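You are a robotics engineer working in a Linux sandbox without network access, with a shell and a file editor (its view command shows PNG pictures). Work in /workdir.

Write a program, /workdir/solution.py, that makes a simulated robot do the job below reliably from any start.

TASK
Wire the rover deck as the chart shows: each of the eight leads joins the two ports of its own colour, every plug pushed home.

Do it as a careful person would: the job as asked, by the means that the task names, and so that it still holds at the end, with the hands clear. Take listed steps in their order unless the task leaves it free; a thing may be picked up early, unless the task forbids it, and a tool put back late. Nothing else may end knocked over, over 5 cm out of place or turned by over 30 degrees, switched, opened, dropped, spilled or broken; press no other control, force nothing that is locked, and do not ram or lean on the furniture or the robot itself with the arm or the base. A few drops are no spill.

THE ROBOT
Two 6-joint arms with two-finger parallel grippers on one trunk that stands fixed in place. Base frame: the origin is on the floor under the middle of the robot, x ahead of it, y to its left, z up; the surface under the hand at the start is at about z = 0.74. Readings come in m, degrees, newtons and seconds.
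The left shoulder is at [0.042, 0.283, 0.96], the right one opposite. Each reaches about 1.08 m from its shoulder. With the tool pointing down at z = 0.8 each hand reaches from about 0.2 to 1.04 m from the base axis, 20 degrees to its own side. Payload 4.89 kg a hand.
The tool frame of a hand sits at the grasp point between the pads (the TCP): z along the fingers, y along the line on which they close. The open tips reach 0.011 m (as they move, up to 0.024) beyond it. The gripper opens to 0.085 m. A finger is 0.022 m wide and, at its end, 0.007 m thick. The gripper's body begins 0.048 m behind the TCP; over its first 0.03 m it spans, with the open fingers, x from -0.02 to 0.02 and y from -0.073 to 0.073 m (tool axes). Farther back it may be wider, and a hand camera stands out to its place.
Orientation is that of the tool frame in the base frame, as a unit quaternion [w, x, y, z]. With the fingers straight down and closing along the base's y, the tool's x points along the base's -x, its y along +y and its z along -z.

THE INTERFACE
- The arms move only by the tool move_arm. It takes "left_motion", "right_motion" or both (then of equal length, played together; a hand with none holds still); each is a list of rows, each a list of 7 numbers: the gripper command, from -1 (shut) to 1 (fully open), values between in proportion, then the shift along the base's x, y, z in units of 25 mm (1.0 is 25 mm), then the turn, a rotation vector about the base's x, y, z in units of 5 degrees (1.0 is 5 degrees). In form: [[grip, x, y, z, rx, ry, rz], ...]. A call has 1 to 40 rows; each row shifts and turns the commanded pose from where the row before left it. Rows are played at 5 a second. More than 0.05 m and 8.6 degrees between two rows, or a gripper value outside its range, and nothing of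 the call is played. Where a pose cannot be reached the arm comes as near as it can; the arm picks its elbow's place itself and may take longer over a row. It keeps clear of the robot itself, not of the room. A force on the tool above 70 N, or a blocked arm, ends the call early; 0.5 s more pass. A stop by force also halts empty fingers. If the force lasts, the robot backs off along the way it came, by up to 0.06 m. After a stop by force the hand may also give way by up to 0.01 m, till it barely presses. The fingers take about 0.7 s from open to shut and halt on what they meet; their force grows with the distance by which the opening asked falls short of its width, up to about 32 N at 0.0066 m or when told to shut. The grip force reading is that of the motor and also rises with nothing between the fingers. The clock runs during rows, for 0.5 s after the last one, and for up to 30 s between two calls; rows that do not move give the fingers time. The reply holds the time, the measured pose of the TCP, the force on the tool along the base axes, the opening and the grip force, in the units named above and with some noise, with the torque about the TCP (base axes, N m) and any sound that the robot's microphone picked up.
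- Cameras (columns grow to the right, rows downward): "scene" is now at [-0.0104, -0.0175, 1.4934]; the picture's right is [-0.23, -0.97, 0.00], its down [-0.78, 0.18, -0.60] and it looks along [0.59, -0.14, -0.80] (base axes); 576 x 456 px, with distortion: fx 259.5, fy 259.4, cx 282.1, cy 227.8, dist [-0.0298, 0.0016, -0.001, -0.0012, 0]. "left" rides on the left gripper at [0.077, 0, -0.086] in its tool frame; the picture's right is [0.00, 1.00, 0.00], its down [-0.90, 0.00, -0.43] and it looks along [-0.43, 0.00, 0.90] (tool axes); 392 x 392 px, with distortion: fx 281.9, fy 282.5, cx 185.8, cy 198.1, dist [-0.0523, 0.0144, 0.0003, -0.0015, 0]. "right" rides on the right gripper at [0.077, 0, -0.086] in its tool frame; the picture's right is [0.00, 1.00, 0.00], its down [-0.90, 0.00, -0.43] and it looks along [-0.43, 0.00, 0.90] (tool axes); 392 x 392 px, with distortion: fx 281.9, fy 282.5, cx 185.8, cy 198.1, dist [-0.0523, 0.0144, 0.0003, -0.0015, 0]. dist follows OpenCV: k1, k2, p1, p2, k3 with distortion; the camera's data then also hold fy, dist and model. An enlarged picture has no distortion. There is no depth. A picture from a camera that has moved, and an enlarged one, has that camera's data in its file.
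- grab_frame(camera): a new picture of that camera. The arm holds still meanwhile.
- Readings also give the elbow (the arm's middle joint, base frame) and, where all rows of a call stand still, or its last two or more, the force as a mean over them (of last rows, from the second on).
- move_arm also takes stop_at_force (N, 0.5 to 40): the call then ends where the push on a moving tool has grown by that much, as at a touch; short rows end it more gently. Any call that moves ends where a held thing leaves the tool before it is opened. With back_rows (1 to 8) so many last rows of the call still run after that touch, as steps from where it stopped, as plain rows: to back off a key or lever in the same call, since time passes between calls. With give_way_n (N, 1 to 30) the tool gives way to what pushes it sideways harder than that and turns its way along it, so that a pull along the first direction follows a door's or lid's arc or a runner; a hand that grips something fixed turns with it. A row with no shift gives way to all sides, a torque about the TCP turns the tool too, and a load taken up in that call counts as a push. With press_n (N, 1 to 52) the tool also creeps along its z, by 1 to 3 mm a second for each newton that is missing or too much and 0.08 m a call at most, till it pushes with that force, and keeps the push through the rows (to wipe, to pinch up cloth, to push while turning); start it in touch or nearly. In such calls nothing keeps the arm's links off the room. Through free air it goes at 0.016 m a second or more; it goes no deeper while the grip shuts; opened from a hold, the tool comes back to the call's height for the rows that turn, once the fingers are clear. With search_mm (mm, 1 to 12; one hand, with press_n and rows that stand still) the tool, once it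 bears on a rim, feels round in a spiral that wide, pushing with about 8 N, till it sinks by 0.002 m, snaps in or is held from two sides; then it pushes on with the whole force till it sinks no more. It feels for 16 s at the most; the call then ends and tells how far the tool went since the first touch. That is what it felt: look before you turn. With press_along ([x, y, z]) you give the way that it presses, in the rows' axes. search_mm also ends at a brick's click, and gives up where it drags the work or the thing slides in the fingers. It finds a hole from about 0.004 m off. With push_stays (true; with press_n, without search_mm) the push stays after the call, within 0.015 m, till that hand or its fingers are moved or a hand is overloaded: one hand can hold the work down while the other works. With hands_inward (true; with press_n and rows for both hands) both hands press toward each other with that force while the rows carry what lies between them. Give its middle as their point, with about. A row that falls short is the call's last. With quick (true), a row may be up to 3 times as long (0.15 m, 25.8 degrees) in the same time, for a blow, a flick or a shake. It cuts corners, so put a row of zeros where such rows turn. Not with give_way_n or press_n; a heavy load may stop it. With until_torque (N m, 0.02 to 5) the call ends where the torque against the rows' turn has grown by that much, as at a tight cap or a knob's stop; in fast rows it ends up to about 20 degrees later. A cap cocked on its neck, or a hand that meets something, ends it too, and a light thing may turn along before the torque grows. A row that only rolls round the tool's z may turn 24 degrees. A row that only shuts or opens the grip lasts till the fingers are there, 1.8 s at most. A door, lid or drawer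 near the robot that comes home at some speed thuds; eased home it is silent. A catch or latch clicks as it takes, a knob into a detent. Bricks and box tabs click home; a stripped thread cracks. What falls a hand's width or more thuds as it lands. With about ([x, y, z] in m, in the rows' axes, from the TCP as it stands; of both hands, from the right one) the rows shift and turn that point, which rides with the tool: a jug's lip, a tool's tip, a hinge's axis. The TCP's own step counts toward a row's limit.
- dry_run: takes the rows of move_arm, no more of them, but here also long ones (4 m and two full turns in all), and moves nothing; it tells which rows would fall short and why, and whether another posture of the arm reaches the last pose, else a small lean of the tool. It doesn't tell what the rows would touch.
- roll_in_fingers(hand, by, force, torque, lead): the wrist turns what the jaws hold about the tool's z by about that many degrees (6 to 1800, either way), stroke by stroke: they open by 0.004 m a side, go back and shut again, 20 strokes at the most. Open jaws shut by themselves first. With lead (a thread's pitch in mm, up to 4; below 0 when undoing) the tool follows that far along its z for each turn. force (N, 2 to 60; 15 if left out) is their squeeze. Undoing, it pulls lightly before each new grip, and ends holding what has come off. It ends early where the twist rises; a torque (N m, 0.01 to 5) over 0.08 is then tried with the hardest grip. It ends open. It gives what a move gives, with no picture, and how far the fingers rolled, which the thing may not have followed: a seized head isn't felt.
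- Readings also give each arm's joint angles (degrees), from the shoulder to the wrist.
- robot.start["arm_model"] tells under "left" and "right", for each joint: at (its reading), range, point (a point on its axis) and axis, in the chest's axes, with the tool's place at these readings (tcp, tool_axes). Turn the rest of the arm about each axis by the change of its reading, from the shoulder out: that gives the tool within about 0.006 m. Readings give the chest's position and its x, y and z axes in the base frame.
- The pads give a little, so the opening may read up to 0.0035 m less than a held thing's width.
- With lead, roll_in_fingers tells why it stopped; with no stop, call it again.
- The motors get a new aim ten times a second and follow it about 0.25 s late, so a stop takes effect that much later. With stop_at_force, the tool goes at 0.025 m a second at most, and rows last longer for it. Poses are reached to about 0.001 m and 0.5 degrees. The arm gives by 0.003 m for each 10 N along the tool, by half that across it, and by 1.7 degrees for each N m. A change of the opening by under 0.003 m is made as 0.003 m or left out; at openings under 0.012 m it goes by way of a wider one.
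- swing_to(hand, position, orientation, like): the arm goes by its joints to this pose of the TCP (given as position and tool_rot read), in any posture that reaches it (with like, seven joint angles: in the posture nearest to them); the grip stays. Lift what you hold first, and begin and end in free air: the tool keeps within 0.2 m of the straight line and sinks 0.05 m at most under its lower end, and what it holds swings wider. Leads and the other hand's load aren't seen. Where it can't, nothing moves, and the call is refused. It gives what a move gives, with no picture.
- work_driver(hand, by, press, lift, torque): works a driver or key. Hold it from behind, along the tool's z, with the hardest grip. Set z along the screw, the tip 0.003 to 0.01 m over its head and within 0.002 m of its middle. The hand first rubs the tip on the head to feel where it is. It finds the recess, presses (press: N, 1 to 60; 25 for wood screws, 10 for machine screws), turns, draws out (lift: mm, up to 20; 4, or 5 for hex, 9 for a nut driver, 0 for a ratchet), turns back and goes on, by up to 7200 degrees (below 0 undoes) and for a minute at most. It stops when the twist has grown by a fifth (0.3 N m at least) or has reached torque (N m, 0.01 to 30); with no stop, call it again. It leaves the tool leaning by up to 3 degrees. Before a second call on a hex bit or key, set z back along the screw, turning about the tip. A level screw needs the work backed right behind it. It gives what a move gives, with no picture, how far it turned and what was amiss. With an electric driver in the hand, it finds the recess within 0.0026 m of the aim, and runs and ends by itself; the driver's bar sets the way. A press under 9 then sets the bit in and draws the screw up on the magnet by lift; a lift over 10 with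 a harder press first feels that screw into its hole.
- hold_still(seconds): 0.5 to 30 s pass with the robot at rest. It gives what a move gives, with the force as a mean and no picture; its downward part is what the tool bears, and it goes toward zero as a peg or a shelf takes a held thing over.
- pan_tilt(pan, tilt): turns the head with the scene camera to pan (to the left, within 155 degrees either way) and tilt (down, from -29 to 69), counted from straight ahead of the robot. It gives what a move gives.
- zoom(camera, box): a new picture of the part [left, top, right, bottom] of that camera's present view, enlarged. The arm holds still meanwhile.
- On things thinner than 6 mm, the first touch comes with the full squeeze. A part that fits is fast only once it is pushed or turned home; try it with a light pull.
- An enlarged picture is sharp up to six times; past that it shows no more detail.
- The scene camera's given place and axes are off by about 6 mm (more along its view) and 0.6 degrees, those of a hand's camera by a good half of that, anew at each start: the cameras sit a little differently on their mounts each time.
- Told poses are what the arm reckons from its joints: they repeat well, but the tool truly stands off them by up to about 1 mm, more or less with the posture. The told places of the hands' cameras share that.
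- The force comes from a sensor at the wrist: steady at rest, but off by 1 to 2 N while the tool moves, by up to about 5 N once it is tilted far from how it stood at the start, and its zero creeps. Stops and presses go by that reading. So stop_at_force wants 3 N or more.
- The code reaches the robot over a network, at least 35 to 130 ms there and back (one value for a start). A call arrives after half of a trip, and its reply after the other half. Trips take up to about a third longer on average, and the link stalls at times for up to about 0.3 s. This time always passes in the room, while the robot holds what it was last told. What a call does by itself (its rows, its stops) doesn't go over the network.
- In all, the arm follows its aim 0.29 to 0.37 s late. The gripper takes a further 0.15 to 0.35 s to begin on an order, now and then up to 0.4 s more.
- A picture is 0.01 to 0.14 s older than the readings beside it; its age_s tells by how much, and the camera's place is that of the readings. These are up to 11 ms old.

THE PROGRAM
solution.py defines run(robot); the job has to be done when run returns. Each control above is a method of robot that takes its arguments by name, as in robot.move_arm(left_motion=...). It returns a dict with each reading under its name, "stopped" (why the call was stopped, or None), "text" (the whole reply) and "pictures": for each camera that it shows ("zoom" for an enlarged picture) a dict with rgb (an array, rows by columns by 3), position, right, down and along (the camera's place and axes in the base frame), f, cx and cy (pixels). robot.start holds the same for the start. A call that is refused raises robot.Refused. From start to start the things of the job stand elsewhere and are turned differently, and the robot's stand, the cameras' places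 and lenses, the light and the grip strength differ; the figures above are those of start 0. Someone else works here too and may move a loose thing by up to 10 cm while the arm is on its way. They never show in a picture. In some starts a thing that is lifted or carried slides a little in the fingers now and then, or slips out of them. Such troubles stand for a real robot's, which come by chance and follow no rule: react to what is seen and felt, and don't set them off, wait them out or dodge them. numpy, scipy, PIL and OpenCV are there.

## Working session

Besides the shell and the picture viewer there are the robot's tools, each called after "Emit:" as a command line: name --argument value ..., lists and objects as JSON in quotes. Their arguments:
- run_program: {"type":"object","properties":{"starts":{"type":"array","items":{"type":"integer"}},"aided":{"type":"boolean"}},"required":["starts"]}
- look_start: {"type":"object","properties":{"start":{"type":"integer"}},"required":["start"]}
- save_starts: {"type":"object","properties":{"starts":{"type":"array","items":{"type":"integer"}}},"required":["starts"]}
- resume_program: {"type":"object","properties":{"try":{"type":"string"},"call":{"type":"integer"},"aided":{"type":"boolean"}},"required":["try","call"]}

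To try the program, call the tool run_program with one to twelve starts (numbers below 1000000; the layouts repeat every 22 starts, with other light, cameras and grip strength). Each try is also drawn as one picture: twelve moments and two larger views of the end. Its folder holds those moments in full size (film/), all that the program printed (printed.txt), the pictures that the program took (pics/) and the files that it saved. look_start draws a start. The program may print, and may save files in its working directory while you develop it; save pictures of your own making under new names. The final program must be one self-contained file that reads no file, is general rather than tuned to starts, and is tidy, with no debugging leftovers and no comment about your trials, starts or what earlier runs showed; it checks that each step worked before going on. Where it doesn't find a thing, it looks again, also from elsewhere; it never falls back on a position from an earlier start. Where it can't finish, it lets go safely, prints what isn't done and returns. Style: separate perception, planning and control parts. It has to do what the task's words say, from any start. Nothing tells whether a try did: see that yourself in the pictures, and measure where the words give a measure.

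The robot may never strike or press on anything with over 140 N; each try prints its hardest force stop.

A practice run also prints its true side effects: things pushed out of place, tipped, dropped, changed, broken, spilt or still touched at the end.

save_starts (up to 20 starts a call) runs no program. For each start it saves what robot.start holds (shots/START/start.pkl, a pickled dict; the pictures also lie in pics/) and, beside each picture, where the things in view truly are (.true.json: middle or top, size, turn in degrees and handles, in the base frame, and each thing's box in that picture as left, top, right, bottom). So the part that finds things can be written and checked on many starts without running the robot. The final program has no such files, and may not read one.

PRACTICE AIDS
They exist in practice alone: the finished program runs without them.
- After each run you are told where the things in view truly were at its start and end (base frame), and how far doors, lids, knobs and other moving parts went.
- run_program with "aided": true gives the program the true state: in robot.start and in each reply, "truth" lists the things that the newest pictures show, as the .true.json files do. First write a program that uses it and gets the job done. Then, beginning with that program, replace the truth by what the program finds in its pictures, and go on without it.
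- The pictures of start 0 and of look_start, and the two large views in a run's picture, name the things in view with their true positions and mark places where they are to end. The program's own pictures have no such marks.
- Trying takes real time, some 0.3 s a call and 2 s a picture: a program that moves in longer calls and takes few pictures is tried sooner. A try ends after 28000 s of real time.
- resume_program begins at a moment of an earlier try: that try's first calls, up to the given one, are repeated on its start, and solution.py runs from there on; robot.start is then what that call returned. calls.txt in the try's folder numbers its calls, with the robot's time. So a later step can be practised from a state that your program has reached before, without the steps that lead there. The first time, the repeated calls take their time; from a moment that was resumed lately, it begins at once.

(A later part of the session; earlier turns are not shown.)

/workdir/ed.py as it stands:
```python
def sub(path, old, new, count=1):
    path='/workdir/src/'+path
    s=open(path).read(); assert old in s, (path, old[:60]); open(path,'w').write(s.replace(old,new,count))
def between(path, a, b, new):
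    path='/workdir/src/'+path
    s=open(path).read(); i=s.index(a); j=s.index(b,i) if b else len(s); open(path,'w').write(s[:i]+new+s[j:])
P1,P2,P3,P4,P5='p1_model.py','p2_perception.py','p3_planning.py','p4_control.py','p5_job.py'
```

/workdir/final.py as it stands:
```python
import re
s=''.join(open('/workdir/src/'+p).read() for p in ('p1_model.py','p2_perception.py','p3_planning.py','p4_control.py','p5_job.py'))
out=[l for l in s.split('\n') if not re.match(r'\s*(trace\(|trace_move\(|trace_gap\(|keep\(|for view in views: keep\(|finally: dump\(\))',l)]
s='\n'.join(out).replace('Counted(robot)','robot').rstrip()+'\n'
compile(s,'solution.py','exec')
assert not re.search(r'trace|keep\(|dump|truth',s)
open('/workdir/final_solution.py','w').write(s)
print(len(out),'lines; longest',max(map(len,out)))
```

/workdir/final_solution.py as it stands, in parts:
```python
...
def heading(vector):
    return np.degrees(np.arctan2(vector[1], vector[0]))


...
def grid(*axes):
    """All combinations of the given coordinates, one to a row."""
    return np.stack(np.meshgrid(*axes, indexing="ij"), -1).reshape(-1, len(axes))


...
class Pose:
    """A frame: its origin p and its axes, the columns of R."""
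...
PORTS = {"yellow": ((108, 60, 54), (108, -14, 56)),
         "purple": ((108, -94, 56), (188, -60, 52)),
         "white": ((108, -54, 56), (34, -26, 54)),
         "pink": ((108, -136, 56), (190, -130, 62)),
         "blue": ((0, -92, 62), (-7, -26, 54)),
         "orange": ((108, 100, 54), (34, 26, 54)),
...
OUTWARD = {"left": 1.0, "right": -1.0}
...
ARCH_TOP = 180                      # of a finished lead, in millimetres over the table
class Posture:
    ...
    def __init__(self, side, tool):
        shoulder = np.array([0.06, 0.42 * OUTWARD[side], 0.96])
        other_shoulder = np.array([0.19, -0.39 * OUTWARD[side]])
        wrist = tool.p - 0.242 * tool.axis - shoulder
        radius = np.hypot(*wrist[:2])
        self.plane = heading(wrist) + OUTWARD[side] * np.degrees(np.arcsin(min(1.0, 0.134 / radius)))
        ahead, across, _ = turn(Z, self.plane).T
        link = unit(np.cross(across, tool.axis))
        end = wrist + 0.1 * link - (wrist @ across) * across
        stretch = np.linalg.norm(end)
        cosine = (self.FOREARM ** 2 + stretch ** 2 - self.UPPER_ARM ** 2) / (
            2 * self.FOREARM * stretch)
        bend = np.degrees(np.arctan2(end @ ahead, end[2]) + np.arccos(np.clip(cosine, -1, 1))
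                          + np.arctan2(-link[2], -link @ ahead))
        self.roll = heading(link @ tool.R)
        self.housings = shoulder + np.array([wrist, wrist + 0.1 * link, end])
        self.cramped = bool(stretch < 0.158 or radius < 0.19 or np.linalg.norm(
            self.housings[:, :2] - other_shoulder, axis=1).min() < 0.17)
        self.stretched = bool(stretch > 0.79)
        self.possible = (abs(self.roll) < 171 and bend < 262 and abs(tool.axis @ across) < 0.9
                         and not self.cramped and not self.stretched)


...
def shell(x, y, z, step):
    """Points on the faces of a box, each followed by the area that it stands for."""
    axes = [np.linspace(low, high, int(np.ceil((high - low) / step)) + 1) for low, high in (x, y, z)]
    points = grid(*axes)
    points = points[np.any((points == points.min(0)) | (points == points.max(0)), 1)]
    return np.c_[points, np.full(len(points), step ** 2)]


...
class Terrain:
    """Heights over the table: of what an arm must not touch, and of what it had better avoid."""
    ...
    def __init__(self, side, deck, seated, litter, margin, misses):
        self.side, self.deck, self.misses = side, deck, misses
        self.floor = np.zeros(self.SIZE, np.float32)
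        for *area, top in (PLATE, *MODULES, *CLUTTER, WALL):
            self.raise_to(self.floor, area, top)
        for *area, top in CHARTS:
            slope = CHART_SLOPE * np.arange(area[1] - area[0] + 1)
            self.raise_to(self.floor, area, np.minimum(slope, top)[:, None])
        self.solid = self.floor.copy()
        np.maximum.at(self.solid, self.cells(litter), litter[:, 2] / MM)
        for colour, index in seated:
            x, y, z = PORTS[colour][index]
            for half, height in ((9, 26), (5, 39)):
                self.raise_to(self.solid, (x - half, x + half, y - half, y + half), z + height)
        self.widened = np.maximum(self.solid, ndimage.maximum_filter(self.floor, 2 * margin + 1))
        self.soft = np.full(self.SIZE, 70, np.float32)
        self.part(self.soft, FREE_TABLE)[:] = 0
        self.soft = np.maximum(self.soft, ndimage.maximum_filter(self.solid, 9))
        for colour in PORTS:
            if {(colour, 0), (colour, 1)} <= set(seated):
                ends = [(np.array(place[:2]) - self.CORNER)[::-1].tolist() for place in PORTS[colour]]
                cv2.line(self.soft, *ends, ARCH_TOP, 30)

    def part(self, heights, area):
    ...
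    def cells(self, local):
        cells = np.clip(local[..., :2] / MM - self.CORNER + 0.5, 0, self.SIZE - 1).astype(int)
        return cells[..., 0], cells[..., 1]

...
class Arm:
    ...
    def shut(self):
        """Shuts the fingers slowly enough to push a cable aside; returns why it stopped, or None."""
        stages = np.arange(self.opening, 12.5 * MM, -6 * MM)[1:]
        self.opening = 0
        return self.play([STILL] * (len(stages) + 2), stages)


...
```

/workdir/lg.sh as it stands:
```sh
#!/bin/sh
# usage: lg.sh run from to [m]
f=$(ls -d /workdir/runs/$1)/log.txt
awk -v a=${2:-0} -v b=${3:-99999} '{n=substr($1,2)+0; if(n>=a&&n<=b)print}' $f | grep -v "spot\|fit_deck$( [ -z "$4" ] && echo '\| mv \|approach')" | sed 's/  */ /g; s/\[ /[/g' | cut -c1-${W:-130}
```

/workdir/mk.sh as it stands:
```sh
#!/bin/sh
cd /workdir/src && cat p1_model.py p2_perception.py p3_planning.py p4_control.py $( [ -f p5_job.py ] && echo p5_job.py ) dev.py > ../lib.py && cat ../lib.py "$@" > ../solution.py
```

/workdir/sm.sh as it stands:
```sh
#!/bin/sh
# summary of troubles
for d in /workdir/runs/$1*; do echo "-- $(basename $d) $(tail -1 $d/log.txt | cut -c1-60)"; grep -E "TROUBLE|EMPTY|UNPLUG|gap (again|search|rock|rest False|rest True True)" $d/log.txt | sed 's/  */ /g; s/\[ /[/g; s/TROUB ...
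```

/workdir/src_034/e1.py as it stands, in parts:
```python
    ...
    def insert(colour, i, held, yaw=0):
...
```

Emit:
run_program --starts '[5001,5003,5005,5007,5009,5010,5011,5013,5016,5018,5020,5021]'

```text
start 5001: the program ran to its end; ended at 1044 s after 536 calls; force stops 0; side effects: none; picture: runs/039_start5001/film.png
truly, at the start (base frame, m): red lead middle [0.681, 0.365, 0.743]; red plug middle [0.557, 0.372, 0.746], turned -90.0 degrees; red plug middle [0.804, 0.364, 0.746], turned -91.0 degrees; orange lead middle [0.579, 0.362, 0.745]; orange plug middle [0.457, 0.349, 0.746], turned -84.0 degrees; orange plug middle [0.702, 0.379, 0.746], turned -86.0 degrees; yellow lead middle [0.542, 0.279, 0.743]; yellow plug middle [0.418, 0.287, 0.746], turned -93.0 degrees; yellow plug middle [0.666, 0.275, 0.746], turned -93.0 degrees; green lead middle [0.521, 0.229, 0.743]; green plug middle [0.398, 0.225, 0.746], turned -87.0 degrees; green plug middle [0.645, 0.237, 0.746], turned -87.0 degrees; blue lead middle [0.574, -0.182, 0.743]; blue plug middle [0.45, -0.18, 0.746], turned -92.0 degrees; blue plug middle [0.697, -0.189, 0.746], turned -92.0 degrees; white lead middle [0.578, -0.255, 0.744]
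truly, at the end (base frame, m): red lead middle [0.618, 0.133, 0.851]; red plug middle [0.579, 0.165, 0.808], turned -90.0 degrees; red plug middle [0.659, 0.16, 0.814], turned -105.0 degrees; orange lead middle [0.546, 0.103, 0.841]; orange plug middle [0.579, 0.125, 0.808], turned -90.0 degrees; orange plug middle [0.505, 0.051, 0.808], turned -30.0 degrees; yellow lead middle [0.597, 0.039, 0.867]; yellow plug middle [0.579, 0.085, 0.808], turned 0.0 degrees; yellow plug middle [0.579, 0.011, 0.81], turned 16.0 degrees; green lead middle [0.468, 0.107, 0.847]; green plug middle [0.471, 0.117, 0.816], turned -59.0 degrees; green plug middle [0.464, 0.051, 0.808], turned 0.0 degrees; blue lead middle [0.475, -0.054, 0.865]; blue plug middle [0.471, -0.067, 0.816], turned -135.0 degrees; blue plug middle [0.464, -0.001, 0.808], turned 121.0 degrees; white lead middle [0.557, -0.038, 0.846]
All eight leads are plugged in.

start 5003: the program ran to its end; ended at 1023 s after 537 calls; force stops 0; side effects: none; picture: runs/039_start5003/film.png
truly, at the start (base frame, m): red lead middle [0.671, 0.39, 0.743]; red plug middle [0.547, 0.389, 0.746], turned -88.0 degrees; red plug middle [0.794, 0.396, 0.746], turned -88.0 degrees; orange lead middle [0.702, 0.319, 0.743]; orange plug middle [0.578, 0.322, 0.746], turned -90.0 degrees; orange plug middle [0.826, 0.32, 0.746], turned -90.0 degrees; yellow lead middle [0.599, 0.273, 0.743]; yellow plug middle [0.476, 0.268, 0.746], turned -87.0 degrees; yellow plug middle [0.723, 0.282, 0.746], turned -87.0 degrees; green lead middle [0.569, 0.219, 0.743]; green plug middle [0.445, 0.212, 0.746], turned -86.0 degrees; green plug middle [0.692, 0.231, 0.746], turned -86.0 degrees; blue lead middle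 [0.672, -0.215, 0.743]; blue plug middle [0.548, -0.208, 0.746], turned -94.0 degrees; blue plug middle [0.795, -0.227, 0.746], turned -94.0 degrees; white lead middle [0.607, -0.27, 0.743]
truly, at the end (base frame, m): red lead middle [0.669, 0.134, 0.844]; red plug middle [0.629, 0.165, 0.808], turned -89.0 degrees; red plug middle [0.709, 0.16, 0.814], turned -105.0 degrees; orange lead middle [0.597, 0.103, 0.842]; orange plug middle [0.629, 0.125, 0.808], turned -89.0 degrees; orange plug middle [0.555, 0.051, 0.808], turned -30.0 degrees; yellow lead middle [0.647, 0.044, 0.87]; yellow plug middle [0.629, 0.085, 0.808], turned 1.0 degrees; yellow plug middle [0.63, 0.011, 0.81], turned 15.0 degrees; green lead middle [0.518, 0.107, 0.847]; green plug middle [0.521, 0.117, 0.816], turned -60.0 degrees; green plug middle [0.514, 0.051, 0.808], turned 0.0 degrees; blue lead middle [0.529, -0.051, 0.868]; blue plug middle [0.521, -0.067, 0.816], turned -135.0 degrees; blue plug middle [0.514, -0.001, 0.808], turned 120.0 degrees; white lead middle [0.609, -0.034, 0.85]
All eight leads are plugged in.

start 5005: the program ran to its end; ended at 978 s after 520 calls; force stops 0; side effects: none; picture: runs/039_start5005/film.png
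truly, at the start (base frame, m): red lead middle [0.618, 0.321, 0.743]; red plug middle [0.497, 0.294, 0.746], turned -76.0 degrees; red plug middle [0.738, 0.353, 0.746], turned -76.0 degrees; orange lead middle [0.547, 0.345, 0.744]; orange plug middle [0.431, 0.388, 0.746], turned -105.0 degrees; orange plug middle [0.657, 0.288, 0.746], turned -124.0 degrees; yellow lead middle [0.489, 0.267, 0.743]; yellow plug middle [0.365, 0.268, 0.746], turned -89.0 degrees; yellow plug middle [0.612, 0.271, 0.746], turned -89.0 degrees; green lead middle [0.523, 0.225, 0.743]; green plug middle [0.4, 0.235, 0.746], turned -93.0 degrees; green plug middle [0.647, 0.22, 0.746], turned -93.0 degrees; blue lead middle [0.478, -0.178, 0.743]; blue plug middle [0.354, -0.169, 0.746], turned -96.0 degrees; blue plug middle [0.601, -0.193, 0.746], turned -96.0 degrees; white lead middle [0.527, -0.26, 0.743]
truly, at the end (base frame, m): red lead middle [0.569, 0.133, 0.854]; red plug middle [0.529, 0.165, 0.808], turned -89.0 degrees; red plug middle [0.609, 0.16, 0.814], turned -105.0 degrees; orange lead middle [0.499, 0.104, 0.846]; orange plug middle [0.455, 0.051, 0.808], turned 151.0 degrees; orange plug middle [0.529, 0.125, 0.808], turned 91.0 degrees; yellow lead middle [0.537, 0.057, 0.874]; yellow plug middle [0.529, 0.085, 0.808], turned 0.0 degrees; yellow plug middle [0.529, 0.011, 0.81], turned 91.0 degrees; green lead middle [0.419, 0.107, 0.847]; green plug middle [0.421, 0.117, 0.816], turned -60.0 degrees; green plug middle [0.414, 0.051, 0.808], turned 0.0 degrees; blue lead middle [0.432, -0.02, 0.872]; blue plug middle [0.414, -0.001, 0.808], turned -59.0 degrees; blue plug middle [0.421, -0.067, 0.816], turned 30.0 degrees; white lead middle [0.507, -0.038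, 0.845]
All eight leads are plugged in.

start 5007: the program ran to its end; ended at 1041 s after 548 calls; force stops 0; side effects: none; picture: runs/039_start5007/film.png
truly, at the start (base frame, m): red lead middle [0.629, 0.283, 0.743]; red plug middle [0.512, 0.322, 0.746], turned -107.0 degrees; red plug middle [0.748, 0.249, 0.746], turned -107.0 degrees; orange lead middle [0.538, 0.315, 0.743]; orange plug middle [0.415, 0.3, 0.746], turned -82.0 degrees; orange plug middle [0.66, 0.335, 0.746], turned -82.0 degrees; yellow lead middle [0.562, 0.237, 0.743]; yellow plug middle [0.439, 0.229, 0.746], turned -85.0 degrees; yellow plug middle [0.685, 0.25, 0.746], turned -85.0 degrees; green lead middle [0.544, 0.177, 0.743]; green plug middle [0.42, 0.179, 0.746], turned -90.0 degrees; green plug middle [0.667, 0.18, 0.746], turned -90.0 degrees; blue lead middle [0.628, -0.259, 0.743]; blue plug middle [0.51, -0.222, 0.746], turned -109.0 degrees; blue plug middle [0.744, -0.3, 0.746], turned -109.0 degrees; white lead middle [0.535, -0.298, 0.743]
truly, at the end (base frame, m): red lead middle [0.619, 0.084, 0.842]; red plug middle [0.579, 0.115, 0.808], turned -90.0 degrees; red plug middle [0.659, 0.11, 0.814], turned -105.0 degrees; orange lead middle [0.548, 0.053, 0.84]; orange plug middle [0.579, 0.075, 0.808], turned -90.0 degrees; orange plug middle [0.505, 0.001, 0.808], turned -30.0 degrees; yellow lead middle [0.597, -0.01, 0.868]; yellow plug middle [0.579, 0.035, 0.808], turned 0.0 degrees; yellow plug middle [0.579, -0.039, 0.81], turned -1.0 degrees; green lead middle [0.468, 0.057, 0.846]; green plug middle [0.471, 0.067, 0.816], turned -60.0 degrees; green plug middle [0.464, 0.001, 0.808], turned 0.0 degrees; blue lead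 middle [0.474, -0.107, 0.863]; blue plug middle [0.471, -0.117, 0.816], turned -137.0 degrees; blue plug middle [0.464, -0.051, 0.808], turned 120.0 degrees; white lead middle [0.556, -0.088, 0.852]
All eight leads are plugged in.

start 5009: the program ran to its end; ended at 947 s after 476 calls; force stops 0; side effects: none; picture: runs/039_start5009/film.png
truly, at the start (base frame, m): red lead middle [0.623, 0.358, 0.743]; red plug middle [0.499, 0.357, 0.746], turned -88.0 degrees; red plug middle [0.747, 0.364, 0.746], turned -88.0 degrees; orange lead middle [0.669, 0.302, 0.743]; orange plug middle [0.546, 0.315, 0.746], turned -94.0 degrees; orange plug middle [0.793, 0.295, 0.746], turned -93.0 degrees; yellow lead middle [0.578, 0.3, 0.743]; yellow plug middle [0.456, 0.324, 0.746], turned -102.0 degrees; yellow plug middle [0.701, 0.287, 0.746], turned -96.0 degrees; green lead middle [0.572, 0.247, 0.743]; green plug middle [0.449, 0.264, 0.746], turned -97.0 degrees; green plug middle [0.695, 0.234, 0.746], turned -97.0 degrees; blue lead middle [0.628, -0.181, 0.743]; blue plug middle [0.504, -0.189, 0.746], turned -87.0 degrees; blue plug middle [0.752, -0.178, 0.746], turned -87.0 degrees; white lead middle [0.641, -0.243, 0.743]
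truly, at the end (base frame, m): red lead middle [0.668, 0.133, 0.854]; red plug middle [0.629, 0.165, 0.808], turned -134.0 degrees; red plug middle [0.709, 0.16, 0.814], turned -105.0 degrees; orange lead middle [0.595, 0.104, 0.841]; orange plug middle [0.629, 0.125, 0.808], turned -75.0 degrees; orange plug middle [0.555, 0.051, 0.808], turned -31.0 degrees; yellow lead middle [0.64, 0.052, 0.875]; yellow plug middle [0.629, 0.085, 0.808], turned 0.0 degrees; yellow plug middle [0.629, 0.011, 0.81], turned 106.0 degrees; green lead middle [0.532, 0.081, 0.874]; green plug middle [0.521, 0.117, 0.816], turned -30.0 degrees; green plug middle [0.514, 0.051, 0.808], turned 0.0 degrees; blue lead middle [0.523, -0.058, 0.854]; blue plug middle [0.521, -0.067, 0.816], turned -137.0 degrees; blue plug middle [0.514, -0.001, 0.808], turned -180.0 degrees; white lead middle [0.604, -0.037, 0.856]
All eight leads are plugged in.

start 5010: the program ran to its end; ended at 1072 s after 538 calls; force stops 0; side effects: none; picture: runs/039_start5010/film.png
truly, at the start (base frame, m): red lead middle [0.522, 0.332, 0.743]; red plug middle [0.398, 0.331, 0.746], turned -89.0 degrees; red plug middle [0.646, 0.337, 0.746], turned -89.0 degrees; orange lead middle [0.546, 0.271, 0.743]; orange plug middle [0.423, 0.287, 0.746], turned -96.0 degrees; orange plug middle [0.669, 0.259, 0.746], turned -96.0 degrees; yellow lead middle [0.635, 0.203, 0.746]; yellow plug middle [0.514, 0.179, 0.746], turned -69.0 degrees; yellow plug middle [0.758, 0.211, 0.746], turned -90.0 degrees; green lead middle [0.513, 0.215, 0.743]; green plug middle [0.393, 0.245, 0.746], turned -103.0 degrees; green plug middle [0.634, 0.189, 0.746], turned -103.0 degrees; blue lead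 middle [0.635, -0.252, 0.743]; blue plug middle [0.514, -0.227, 0.746], turned -103.0 degrees; blue plug middle [0.755, -0.282, 0.746], turned -103.0 degrees; white lead middle [0.526, -0.265, 0.743]
truly, at the end (base frame, m): red lead middle [0.619, 0.084, 0.842]; red plug middle [0.579, 0.115, 0.808], turned -90.0 degrees; red plug middle [0.659, 0.11, 0.814], turned -106.0 degrees; orange lead middle [0.547, 0.053, 0.84]; orange plug middle [0.579, 0.075, 0.808], turned -90.0 degrees; orange plug middle [0.505, 0.001, 0.808], turned -31.0 degrees; yellow lead middle [0.597, -0.008, 0.868]; yellow plug middle [0.579, 0.035, 0.808], turned 0.0 degrees; yellow plug middle [0.579, -0.039, 0.81], turned -1.0 degrees; green lead middle [0.468, 0.057, 0.846]; green plug middle [0.471, 0.067, 0.816], turned -61.0 degrees; green plug middle [0.464, 0.001, 0.808], turned -1.0 degrees; blue lead middle [0.477, -0.1, 0.868]; blue plug middle [0.471, -0.116, 0.816], turned -137.0 degrees; blue plug middle [0.464, -0.051, 0.808], turned 119.0 degrees; white lead middle [0.551, -0.088, 0.862]
All eight leads are plugged in.

start 5011: the program ran to its end; ended at 1007 s after 520 calls; force stops 0; side effects: none; picture: runs/039_start5011/film.png
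truly, at the start (base frame, m): red lead middle [0.479, 0.211, 0.743]; red plug middle [0.355, 0.204, 0.746], turned -86.0 degrees; red plug middle [0.602, 0.222, 0.746], turned -86.0 degrees; orange lead middle [0.559, 0.167, 0.743]; orange plug middle [0.438, 0.194, 0.746], turned -95.0 degrees; orange plug middle [0.679, 0.139, 0.746], turned -100.0 degrees; yellow lead middle [0.498, 0.166, 0.745]; yellow plug middle [0.376, 0.147, 0.746], turned -83.0 degrees; yellow plug middle [0.618, 0.194, 0.746], turned -79.0 degrees; green lead middle [0.446, 0.074, 0.743]; green plug middle [0.323, 0.073, 0.746], turned -88.0 degrees; green plug middle [0.57, 0.08, 0.746], turned -88.0 degrees; blue lead middle [0.416, -0.328, 0.743]; blue plug middle [0.293, -0.329, 0.746], turned -90.0 degrees; blue plug middle [0.54, -0.331, 0.746], turned -90.0 degrees; white lead middle [0.446, -0.373, 0.743]
truly, at the end (base frame, m): red lead middle [0.518, -0.017, 0.852]; red plug middle [0.479, 0.015, 0.808], turned -89.0 degrees; red plug middle [0.559, 0.01, 0.814], turned -105.0 degrees; orange lead middle [0.447, -0.047, 0.84]; orange plug middle [0.479, -0.025, 0.808], turned -89.0 degrees; orange plug middle [0.405, -0.099, 0.808], turned -30.0 degrees; yellow lead middle [0.504, -0.114, 0.849]; yellow plug middle [0.479, -0.065, 0.808], turned 1.0 degrees; yellow plug middle [0.479, -0.139, 0.81], turned 1.0 degrees; green lead middle [0.367, -0.043, 0.847]; green plug middle [0.371, -0.033, 0.816], turned -59.0 degrees; green plug middle [0.364, -0.099, 0.808], turned 0.0 degrees; blue lead middle [0.379, -0.188, 0.875]; blue plug middle [0.371, -0.217, 0.816], turned -150.0 degrees; blue plug middle [0.364, -0.151, 0.808], turned -180.0 degrees; white lead middle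 [0.459, -0.183, 0.85]
All eight leads are plugged in.

start 5013: the program ran to its end; ended at 1120 s after 578 calls; force stops 0; side effects: none; picture: runs/039_start5013/film.png
truly, at the start (base frame, m): red lead middle [0.632, 0.32, 0.743]; red plug middle [0.51, 0.34, 0.746], turned -98.0 degrees; red plug middle [0.754, 0.304, 0.746], turned -98.0 degrees; orange lead middle [0.52, 0.309, 0.743]; orange plug middle [0.399, 0.336, 0.746], turned -101.0 degrees; orange plug middle [0.642, 0.287, 0.746], turned -101.0 degrees; yellow lead middle [0.546, 0.241, 0.743]; yellow plug middle [0.422, 0.236, 0.746], turned -87.0 degrees; yellow plug middle [0.669, 0.25, 0.746], turned -87.0 degrees; green lead middle [0.55, 0.178, 0.743]; green plug middle [0.427, 0.166, 0.746], turned -84.0 degrees; green plug middle [0.673, 0.193, 0.746], turned -84.0 degrees; blue lead middle [0.525, -0.242, 0.746]; blue plug middle [0.402, -0.224, 0.746], turned -98.0 degrees; blue plug middle [0.643, -0.277, 0.747], turned -110.0 degrees; white lead middle [0.658, -0.244, 0.743]
truly, at the end (base frame, m): red lead middle [0.621, 0.083, 0.843]; red plug middle [0.58, 0.115, 0.808], turned -90.0 degrees; red plug middle [0.659, 0.11, 0.814], turned -90.0 degrees; orange lead middle [0.549, 0.054, 0.842]; orange plug middle [0.506, 0.001, 0.808], turned 150.0 degrees; orange plug middle [0.579, 0.075, 0.808], turned 90.0 degrees; yellow lead middle [0.598, -0.015, 0.863]; yellow plug middle [0.579, 0.035, 0.808], turned 1.0 degrees; yellow plug middle [0.579, -0.039, 0.81], turned 1.0 degrees; green lead middle [0.469, 0.058, 0.848]; green plug middle [0.464, 0.001, 0.808], turned 180.0 degrees; green plug middle [0.471, 0.067, 0.816], turned 120.0 degrees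; blue lead middle [0.476, -0.103, 0.867]; blue plug middle [0.471, -0.117, 0.816], turned -135.0 degrees; blue plug middle [0.464, -0.051, 0.808], turned 120.0 degrees; white lead middle [0.557, -0.087, 0.847]
All eight leads are plugged in.

start 5016: the program ran to its end; ended at 1036 s after 541 calls; force stops 0; side effects: none; picture: runs/039_start5016/film.png
truly, at the start (base frame, m): red lead middle [0.67, 0.208, 0.743]; red plug middle [0.55, 0.235, 0.746], turned -102.0 degrees; red plug middle [0.792, 0.185, 0.746], turned -102.0 degrees; orange lead middle [0.53, 0.16, 0.743]; orange plug middle [0.406, 0.163, 0.746], turned -90.0 degrees; orange plug middle [0.653, 0.162, 0.746], turned -90.0 degrees; yellow lead middle [0.553, 0.117, 0.743]; yellow plug middle [0.429, 0.115, 0.746], turned -88.0 degrees; yellow plug middle [0.677, 0.124, 0.746], turned -88.0 degrees; green lead middle [0.615, 0.07, 0.743]; green plug middle [0.491, 0.069, 0.746], turned -88.0 degrees; green plug middle [0.738, 0.076, 0.746], turned -88.0 degrees; blue lead middle [0.564, -0.327, 0.743]; blue plug middle [0.44, -0.325, 0.746], turned -92.0 degrees; blue plug middle [0.688, -0.333, 0.746], turned -92.0 degrees; white lead middle [0.562, -0.368, 0.743]
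truly, at the end (base frame, m): red lead middle [0.619, -0.016, 0.841]; red plug middle [0.579, 0.015, 0.808], turned -90.0 degrees; red plug middle [0.659, 0.01, 0.814], turned -104.0 degrees; orange lead middle [0.547, -0.047, 0.841]; orange plug middle [0.579, -0.025, 0.808], turned -89.0 degrees; orange plug middle [0.505, -0.099, 0.808], turned -30.0 degrees; yellow lead middle [0.598, -0.115, 0.864]; yellow plug middle [0.579, -0.065, 0.808], turned 1.0 degrees; yellow plug middle [0.579, -0.139, 0.81], turned 1.0 degrees; green lead middle [0.467, -0.043, 0.845]; green plug middle [0.471, -0.033, 0.816], turned -59.0 degrees; green plug middle [0.464, -0.099, 0.808], turned 0.0 degrees; blue lead middle [0.471, -0.209, 0.858]; blue plug middle [0.471, -0.217, 0.816], turned -135.0 degrees; blue plug middle [0.464, -0.151, 0.808], turned 121.0 degrees; white lead middle [0.556, -0.187, 0.85]
All eight leads are plugged in.

start 5018: the program ran to its end; ended at 1040 s after 559 calls; force stops 0; side effects: none; picture: runs/039_start5018/film.png
truly, at the start (base frame, m): red lead middle [0.625, 0.321, 0.743]; red plug middle [0.502, 0.311, 0.746], turned -84.0 degrees; red plug middle [0.748, 0.337, 0.746], turned -84.0 degrees; orange lead middle [0.765, 0.251, 0.743]; orange plug middle [0.642, 0.252, 0.746], turned -89.0 degrees; orange plug middle [0.889, 0.253, 0.746], turned -90.0 degrees; yellow lead middle [0.673, 0.271, 0.743]; yellow plug middle [0.551, 0.246, 0.746], turned -74.0 degrees; yellow plug middle [0.795, 0.291, 0.746], turned -81.0 degrees; green lead middle [0.691, 0.213, 0.743]; green plug middle [0.57, 0.191, 0.746], turned -79.0 degrees; green plug middle [0.812, 0.24, 0.746], turned -79.0 degrees; blue lead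 middle [0.639, -0.231, 0.743]; blue plug middle [0.516, -0.238, 0.746], turned -83.0 degrees; blue plug middle [0.762, -0.243, 0.746], turned -98.0 degrees; white lead middle [0.732, -0.231, 0.743]
truly, at the end (base frame, m): red lead middle [0.721, 0.083, 0.843]; red plug middle [0.679, 0.115, 0.808], turned -89.0 degrees; red plug middle [0.759, 0.11, 0.814], turned -91.0 degrees; orange lead middle [0.65, 0.054, 0.847]; orange plug middle [0.679, 0.075, 0.808], turned -89.0 degrees; orange plug middle [0.605, 0.001, 0.808], turned -30.0 degrees; yellow lead middle [0.686, 0.006, 0.876]; yellow plug middle [0.679, 0.035, 0.808], turned 0.0 degrees; yellow plug middle [0.679, -0.039, 0.81], turned 105.0 degrees; green lead middle [0.566, 0.057, 0.845]; green plug middle [0.564, 0.001, 0.808], turned -179.0 degrees; green plug middle [0.571, 0.067, 0.816], turned 120.0 degrees; blue lead middle [0.585, -0.07, 0.87]; blue plug middle [0.565, -0.051, 0.808], turned -16.0 degrees; blue plug middle [0.571, -0.117, 0.816], turned 30.0 degrees; white lead middle [0.658, -0.084, 0.852]
All eight leads are plugged in.

start 5020: the program ran to its end; ended at 1085 s after 574 calls; force stops 0; side effects: none; picture: runs/039_start5020/film.png
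truly, at the start (base frame, m): red lead middle [0.441, 0.429, 0.743]; red plug middle [0.317, 0.429, 0.746], turned -88.0 degrees; red plug middle [0.564, 0.435, 0.746], turned -88.0 degrees; orange lead middle [0.467, 0.361, 0.743]; orange plug middle [0.344, 0.366, 0.746], turned -91.0 degrees; orange plug middle [0.591, 0.36, 0.746], turned -91.0 degrees; yellow lead middle [0.426, 0.32, 0.743]; yellow plug middle [0.303, 0.321, 0.746], turned -89.0 degrees; yellow plug middle [0.55, 0.324, 0.746], turned -89.0 degrees; green lead middle [0.416, 0.266, 0.743]; green plug middle [0.292, 0.263, 0.746], turned -87.0 degrees; green plug middle [0.539, 0.274, 0.746], turned -87.0 degrees; blue lead middle [0.531, -0.136, 0.743]; blue plug middle [0.41, -0.11, 0.746], turned -103.0 degrees; blue plug middle [0.65, -0.167, 0.746], turned -103.0 degrees; white lead middle [0.448, -0.186, 0.743]
truly, at the end (base frame, m): red lead middle [0.523, 0.193, 0.87]; red plug middle [0.479, 0.215, 0.808], turned -90.0 degrees; red plug middle [0.559, 0.21, 0.814], turned -106.0 degrees; orange lead middle [0.449, 0.152, 0.849]; orange plug middle [0.479, 0.175, 0.808], turned -89.0 degrees; orange plug middle [0.405, 0.101, 0.808], turned -30.0 degrees; yellow lead middle [0.484, 0.107, 0.839]; yellow plug middle [0.479, 0.135, 0.808], turned -150.0 degrees; yellow plug middle [0.479, 0.061, 0.81], turned -90.0 degrees; green lead middle [0.37, 0.158, 0.851]; green plug middle [0.371, 0.167, 0.816], turned -60.0 degrees; green plug middle [0.364, 0.101, 0.808], turned 0.0 degrees; blue lead middle [0.377, -0.007, 0.858]; blue plug middle [0.371, -0.017, 0.816], turned -135.0 degrees; blue plug middle [0.364, 0.049, 0.808], turned -180.0 degrees; white lead middle [0.458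, 0.016, 0.85]
The purple lead: the lead slipped out of the fingers.
All eight leads are plugged in.

start 5021: the program ran to its end; ended at 1078 s after 562 calls; force stops 0; side effects: none; picture: runs/039_start5021/film.png
truly, at the start (base frame, m): red lead middle [0.589, 0.37, 0.743]; red plug middle [0.466, 0.369, 0.746], turned -89.0 degrees; red plug middle [0.713, 0.375, 0.746], turned -89.0 degrees; orange lead middle [0.663, 0.291, 0.743]; orange plug middle [0.54, 0.305, 0.746], turned -95.0 degrees; orange plug middle [0.787, 0.285, 0.746], turned -93.0 degrees; yellow lead middle [0.592, 0.283, 0.743]; yellow plug middle [0.47, 0.301, 0.746], turned -97.0 degrees; yellow plug middle [0.716, 0.272, 0.746], turned -95.0 degrees; green lead middle [0.526, 0.239, 0.743]; green plug middle [0.403, 0.225, 0.746], turned -82.0 degrees; green plug middle [0.649, 0.257, 0.746], turned -82.0 degrees; blue lead middle [0.531, -0.175, 0.743]; blue plug middle [0.407, -0.176, 0.746], turned -91.0 degrees; blue plug middle [0.655, -0.179, 0.746], turned -91.0 degrees; white lead middle [0.568, -0.216, 0.743]
truly, at the end (base frame, m): red lead middle [0.617, 0.132, 0.849]; red plug middle [0.579, 0.165, 0.808], turned -136.0 degrees; red plug middle [0.659, 0.16, 0.814], turned -105.0 degrees; orange lead middle [0.548, 0.103, 0.845]; orange plug middle [0.579, 0.125, 0.808], turned -91.0 degrees; orange plug middle [0.505, 0.051, 0.808], turned -31.0 degrees; yellow lead middle [0.588, 0.055, 0.875]; yellow plug middle [0.579, 0.085, 0.808], turned 0.0 degrees; yellow plug middle [0.579, 0.011, 0.81], turned 105.0 degrees; green lead middle [0.483, 0.079, 0.874]; green plug middle [0.465, 0.051, 0.808], turned 180.0 degrees; green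 plug middle [0.471, 0.117, 0.816], turned 136.0 degrees; blue lead middle [0.48, -0.052, 0.867]; blue plug middle [0.471, -0.067, 0.816], turned -136.0 degrees; blue plug middle [0.464, -0.001, 0.808], turned 120.0 degrees; white lead middle [0.559, -0.034, 0.85]
All eight leads are plugged in.
```

```bash
cd /workdir && python3 pushes.py 039 | tail -8; W=90 ./sm.sh 039 12 | grep -v gap | head -50; cat ends.py; python3 ends.py $(ls runs | grep ^039_)
```

```text
flat 46 of 48 touch [6.3 6.8 7.8 9.  9.6] end [-1.1 -0.   0.6  1.4  8.8] travel [0.1 6.6 7.  8.1 8.4]
white 15 of 24 touch [ 7.6  8.5 10.5 12.2 14. ] end [-0.7  0.1  0.9  1.4  1.7] travel [ 6.6  8.2  9.9 11.1 12.6]
barrel 0 60 rest [-0.6 -0.1  0.3] [0.8 0.5 0.7] on rim 18 [-0.5 -0.   0.1]
barrel 1 60 rest [-0.5 -0.2  0.4] [0.5 0.5 0.8] on rim 10 [-0.8 -0.3 -0.3]
flat 0 24 rest [-1.1 -0.3  0.3] [0.6 0.5 0.9] on rim 2 [-2.9 -0.3]
flat 1 24 rest [-0.9  0.1  0.8] [0.6 0.5 0.5] on rim 0 []
white 0 12 rest [-0.7 -0.4  0.3] [0.6 0.4 0.9] on rim 3 [-0.6 -0.2 -0.2]
white 1 12 rest [-0.8 -0.3  0.2] [0.6 0.4 1.2] on rim 1 [-2.4  0.4 -1.4]
-- 039_start5001 [536] real time 1115.322 cpu 77.913
-- 039_start5003 [537] real time 1111.617 cpu 77.983
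-- 039_start5005 [520] real time 1078.916 cpu 74.161
-- 039_start5007 [548] real time 1118.369 cpu 82.43
-- 039_start5009 [476] real time 1023.083 cpu 67.732
-- 039_start5010 [538] real time 1131.708 cpu 74.877
-- 039_start5011 [520] real time 1054.962 cpu 75.822
-- 039_start5013 [578] real time 1178.322 cpu 87.559
-- 039_start5016 [541] real time 1068.076 cpu 79.967
-- 039_start5018 [559] real time 1092.438 cpu 84.737
-- 039_start5020 [574] real time 1188.356 cpu 87.171
[88] T purple the lead slipped out of the fingers
-- 039_start5021 [562] real time 1113.345 cpu 78.723
import pickle,glob,cv2,numpy as np,sys
ims=[]
for r in sys.argv[1:]:
    d=pickle.load(open(f'/workdir/runs/{r}/saved.pkl','rb'))
    k=[k for k in d if 'end' in k][-1]
    im=d[k]['rgb'][...,::-1]; h=im.shape[0]
    ims.append(cv2.resize(im[int(.1*h):int(.8*h),int(.1*h):int(.9*h)],(640,560)))
while len(ims)%2: ims.append(ims[0]*0)
cv2.imwrite('/workdir/tmp/m.png',np.vstack([np.hstack(ims[i:i+2]) for i in range(0,len(ims),2)]))
```

View /workdir/tmp/m.png

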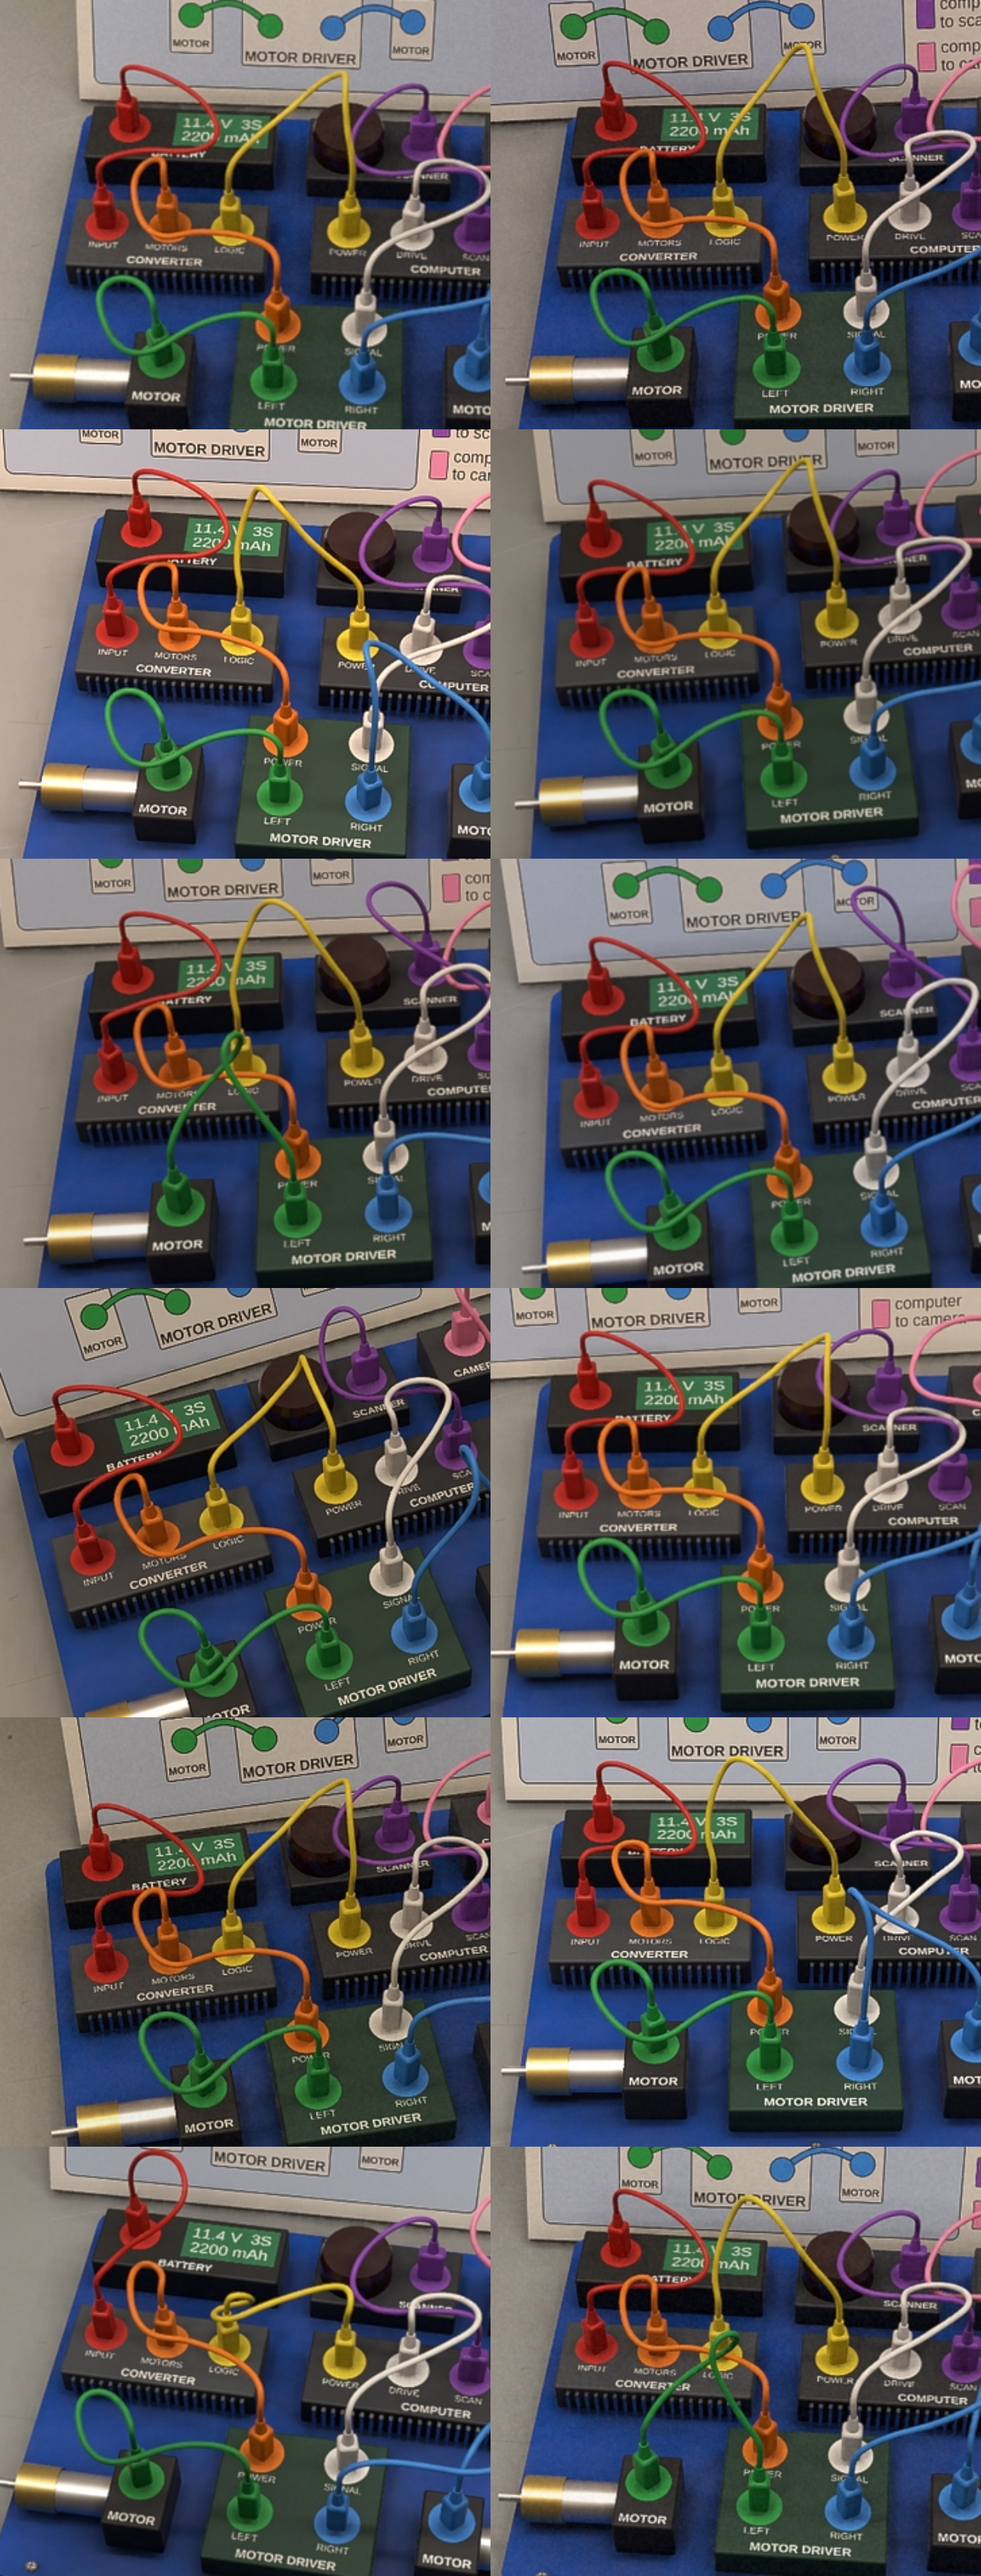

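```bash
cd /workdir && W=170 ./lg.sh 039_start5020 82 90 m; python3 final.py && python3 - <<'E'
import ast,re
s=open('/workdir/final_solution.py').read()
t=ast.parse(s)
names=set()
for n in ast.walk(t):
    if isinstance(n,(ast.FunctionDef,ast.ClassDef)): names.add(n.name)
    if isinstance(n,ast.Name) and isinstance(n.ctx,ast.Store): names.add(n.id)
    if isinstance(n,ast.Attribute) and isinstance(n.ctx,ast.Store): names.add(n.attr)
    if isinstance(n,ast.alias): names.add(n.asname or n.name)
print('once:',[n for n in names if len(re.findall(r'\b'+n+r'\b',s))<2])
for f in ast.walk(t):
    if isinstance(f,ast.FunctionDef):
        st={n.id for n in ast.walk(f) if isinstance(n,ast.Name) and isinstance(n.ctx,ast.Store)}|{a.arg for a in f.args.args}
        ld={n.id for n in ast.walk(f) if isinstance(n,ast.Name) and isinstance(n.ctx,ast.Load)}
        if st-ld-{'_','self'}: print(f.name,st-ld-{'_','self'})
print([ (i,len(l)) for i,l in enumerate(s.split('\n'),1) if len(l)>100])
E
tail -25 final_solution.py
```

```text
[83] mv r 155.1 7 [458.3 -265.7 955.8] [-0. 25. 16.] F [0.1 -0.2 -0.1] w 85.1 
[84] located purple [59.3 -282.2 3.5] yaw 161 pitch 1 roll 2 0.812
[84] grasp 2.085 ('c(-4.7,25.6) a45 r0', 29, [-19.0, 45.0, 0.0]) cable 9
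[85] mv r 159.1 11 [445. -210.8 796.3] [-18. 45. 0.] F [-0.2 -1.3 0.4] w 28.4 
[86] mv r 161.4 8 [444.2 -211.9 766.1] [-19. 45. -0.] F [0.3 -1.6 -0.1] w 28.4 s 
[87] mv r 163.6 4 [444.3 -211.9 766.2] [-19. 45. -0.] F [0.5 -1.9 0.1] w 16.7 
[88] mv r 165.9 13 [482. -194.8 934.7] [-19. 45. -0.] F [0.3 -1. -0.4] w 0.0 ['thud'] row 9 (right hand): the held thing left the tool
[88] TROUBLE purple the lead slipped out of the fingers
[89] mv r 167.2 2 [481.6 -194.8 934.9] [-19. 45. 0.] F [0.5 -1.3 -1.1] w 7.9 
[90] mv r 169.4 7 [521.5 -207.7 1039.4] [-19. 22. -0.] F [0. -0.5 -0.7] w 7.9 
[90] ==== PLUG purple [0, 1] 169.4
1737 lines; longest 102
once: ['__call__', '__matmul__']
[(650, 101), (729, 101), (788, 102), (1266, 101)]
                    self.look_over()
                self.plug_in(colour)
                if not self.open_ports(colour):
                    self.look_over()
            except Trouble as trouble:
                print(f"The {colour} lead: {trouble}.")
                self.recover(colour)

    def work(self):
        self.find_deck()
        for _ in range(ROUNDS):
            for colour in PORTS:
                self.wire(colour)
        self.park(self.arm)


def run(robot):
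    job = Job(robot)
    try:
        job.work()
    except Trouble as trouble:
        print(f"Stopped: {trouble}.")
    loose = [f"{colour} ({len(job.open_ports(colour))} of 2 plugs not home)"
             for colour in PORTS if job.open_ports(colour)]
    print("Not done: " + ", ".join(loose) if loose else "All eight leads are plugged in.")
```

```bash
cd /workdir && cat > e.py <<'E'
from ed import *
sub(P3,'''        self.plane = heading(wrist) + OUTWARD[side] * np.degrees(np.arcsin(min(1.0, 0.134 / radius)))
''','''        offset = np.degrees(np.arcsin(min(1.0, 0.134 / radius)))
        self.plane = heading(wrist) + OUTWARD[side] * offset
''')
sub(P3,'''    axes = [np.linspace(low, high, int(np.ceil((high - low) / step)) + 1) for low, high in (x, y, z)]
    points = grid(*axes)
''','''    points = grid(*[np.linspace(low, high, int(np.ceil((high - low) / step)) + 1)
                    for low, high in (x, y, z)])
''')
sub(P3,'''                ends = [(np.array(place[:2]) - self.CORNER)[::-1].tolist() for place in PORTS[colour]]
                cv2.line(self.soft, *ends, ARCH_TOP, 30)
''','''                ends = np.array(PORTS[colour])[:, :2] - self.CORNER
                cv2.line(self.soft, *ends[:, ::-1].tolist(), ARCH_TOP, 30)
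''')
sub(P4,'"""Shuts the fingers slowly enough to push a cable aside; returns why it stopped, or None."""','"""Shuts the fingers, slowly enough to push a cable aside; returns a stop\'s reason."""')
E
python3 e.py && ./mk.sh && python3 final.py && cp final_solution.py solution.py && python3 - <<'E'
import sys; sys.path.insert(0,'/workdir')
import solution as s, numpy as np
deck=s.Pose(np.array([.47,0,.74]),np.eye(3))
t=s.Terrain('left',deck,{('red',0):0,('red',1):0},s.NO_LITTER,2,[])
print(t.soft[t.cells(np.array([[.148,.137,0],[.148,.08,0]]))])
E
grep -n "#" solution.py | grep -v "# ====" | cut -c1-130
```

```text
1738 lines; longest 100
[180.  32.]
22:# Model
28:DOWN = np.diag([-1.0, 1.0, -1.0])   # fingers straight down, camera toward the robot
125:ROUNDING = 1.5 * MM                 # of the body's edges
126:SLEEVE_END = -24 * MM               # where the cable leaves the plug
135:# The deck's frame lies on the table midway between the motors' ports, x toward the battery;
136:# its figures are in millimetres. Leads and ports are listed in the order of work, which leaves
137:# room for the leaning hand and keeps the loose ends away from the chart.
147:PORT_RADIUS = 13.5 * MM             # of the coloured disc around the socket
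149:PLATE = (-61, 229, -175, 175, 32)   # least and greatest x, least and greatest y, top
168:# Perception
171:# hue, its tolerance below and above, least saturation
627:# Planning
631:FINGERTIP = 24 * MM * Z             # in the tool's frame, with the fingers nearly shut
634:RELEASE = 8 * MM                    # how far the fingers open to let a plug go
636:BEST_SLANT = 43                     # between the tool and a held plug
637:TRAIL = 0.175                       # how far from its port a lead's free plug comes to rest
638:ARCH_TOP = 180                      # of a finished lead, in millimetres over the table
994:    sag = int(np.clip(angle_between(plug.axis, Z) - 90, 0, 16))   # under the hand, before it shuts
995:    if kind.flat:   # the pads square it only against its broad faces
1127:# Control
1176:        self.deck = None                # the deck's pose as this arm reckons it
1274:# The job
1278:TRIES_PER_ROUND = 7                 # for one lead
1279:HANG_HEIGHT = 0.27                  # of a held plug whose lead hangs clear of the table
1280:CARRY_HEIGHT = 0.125                # of a held plug whose lead is plugged in at its other end
1281:DOUBTFUL, SURE = 0.42, 0.6          # qualities of a plug's fit
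1282:EASY_GRASP, HARD_GRASP = 6, 12      # costs
1283:RESTING, TOUCHING, PUSHING = 3, 7, 26   # newtons
1284:LEAST_MARGIN = 2                    # between the hand and the deck, in millimetres
1295:        self.seated = {}                # for each filled port, the grasp that filled it
1296:        self.held = None                # the pose of the plug in the working hand
1300:        self.misses = []                # tool poses of the grasps that failed on the present lead
1328:    # ---- finding things ----
1497:    # ---- handling a plug ----
1618:    # ---- a lead ----
```

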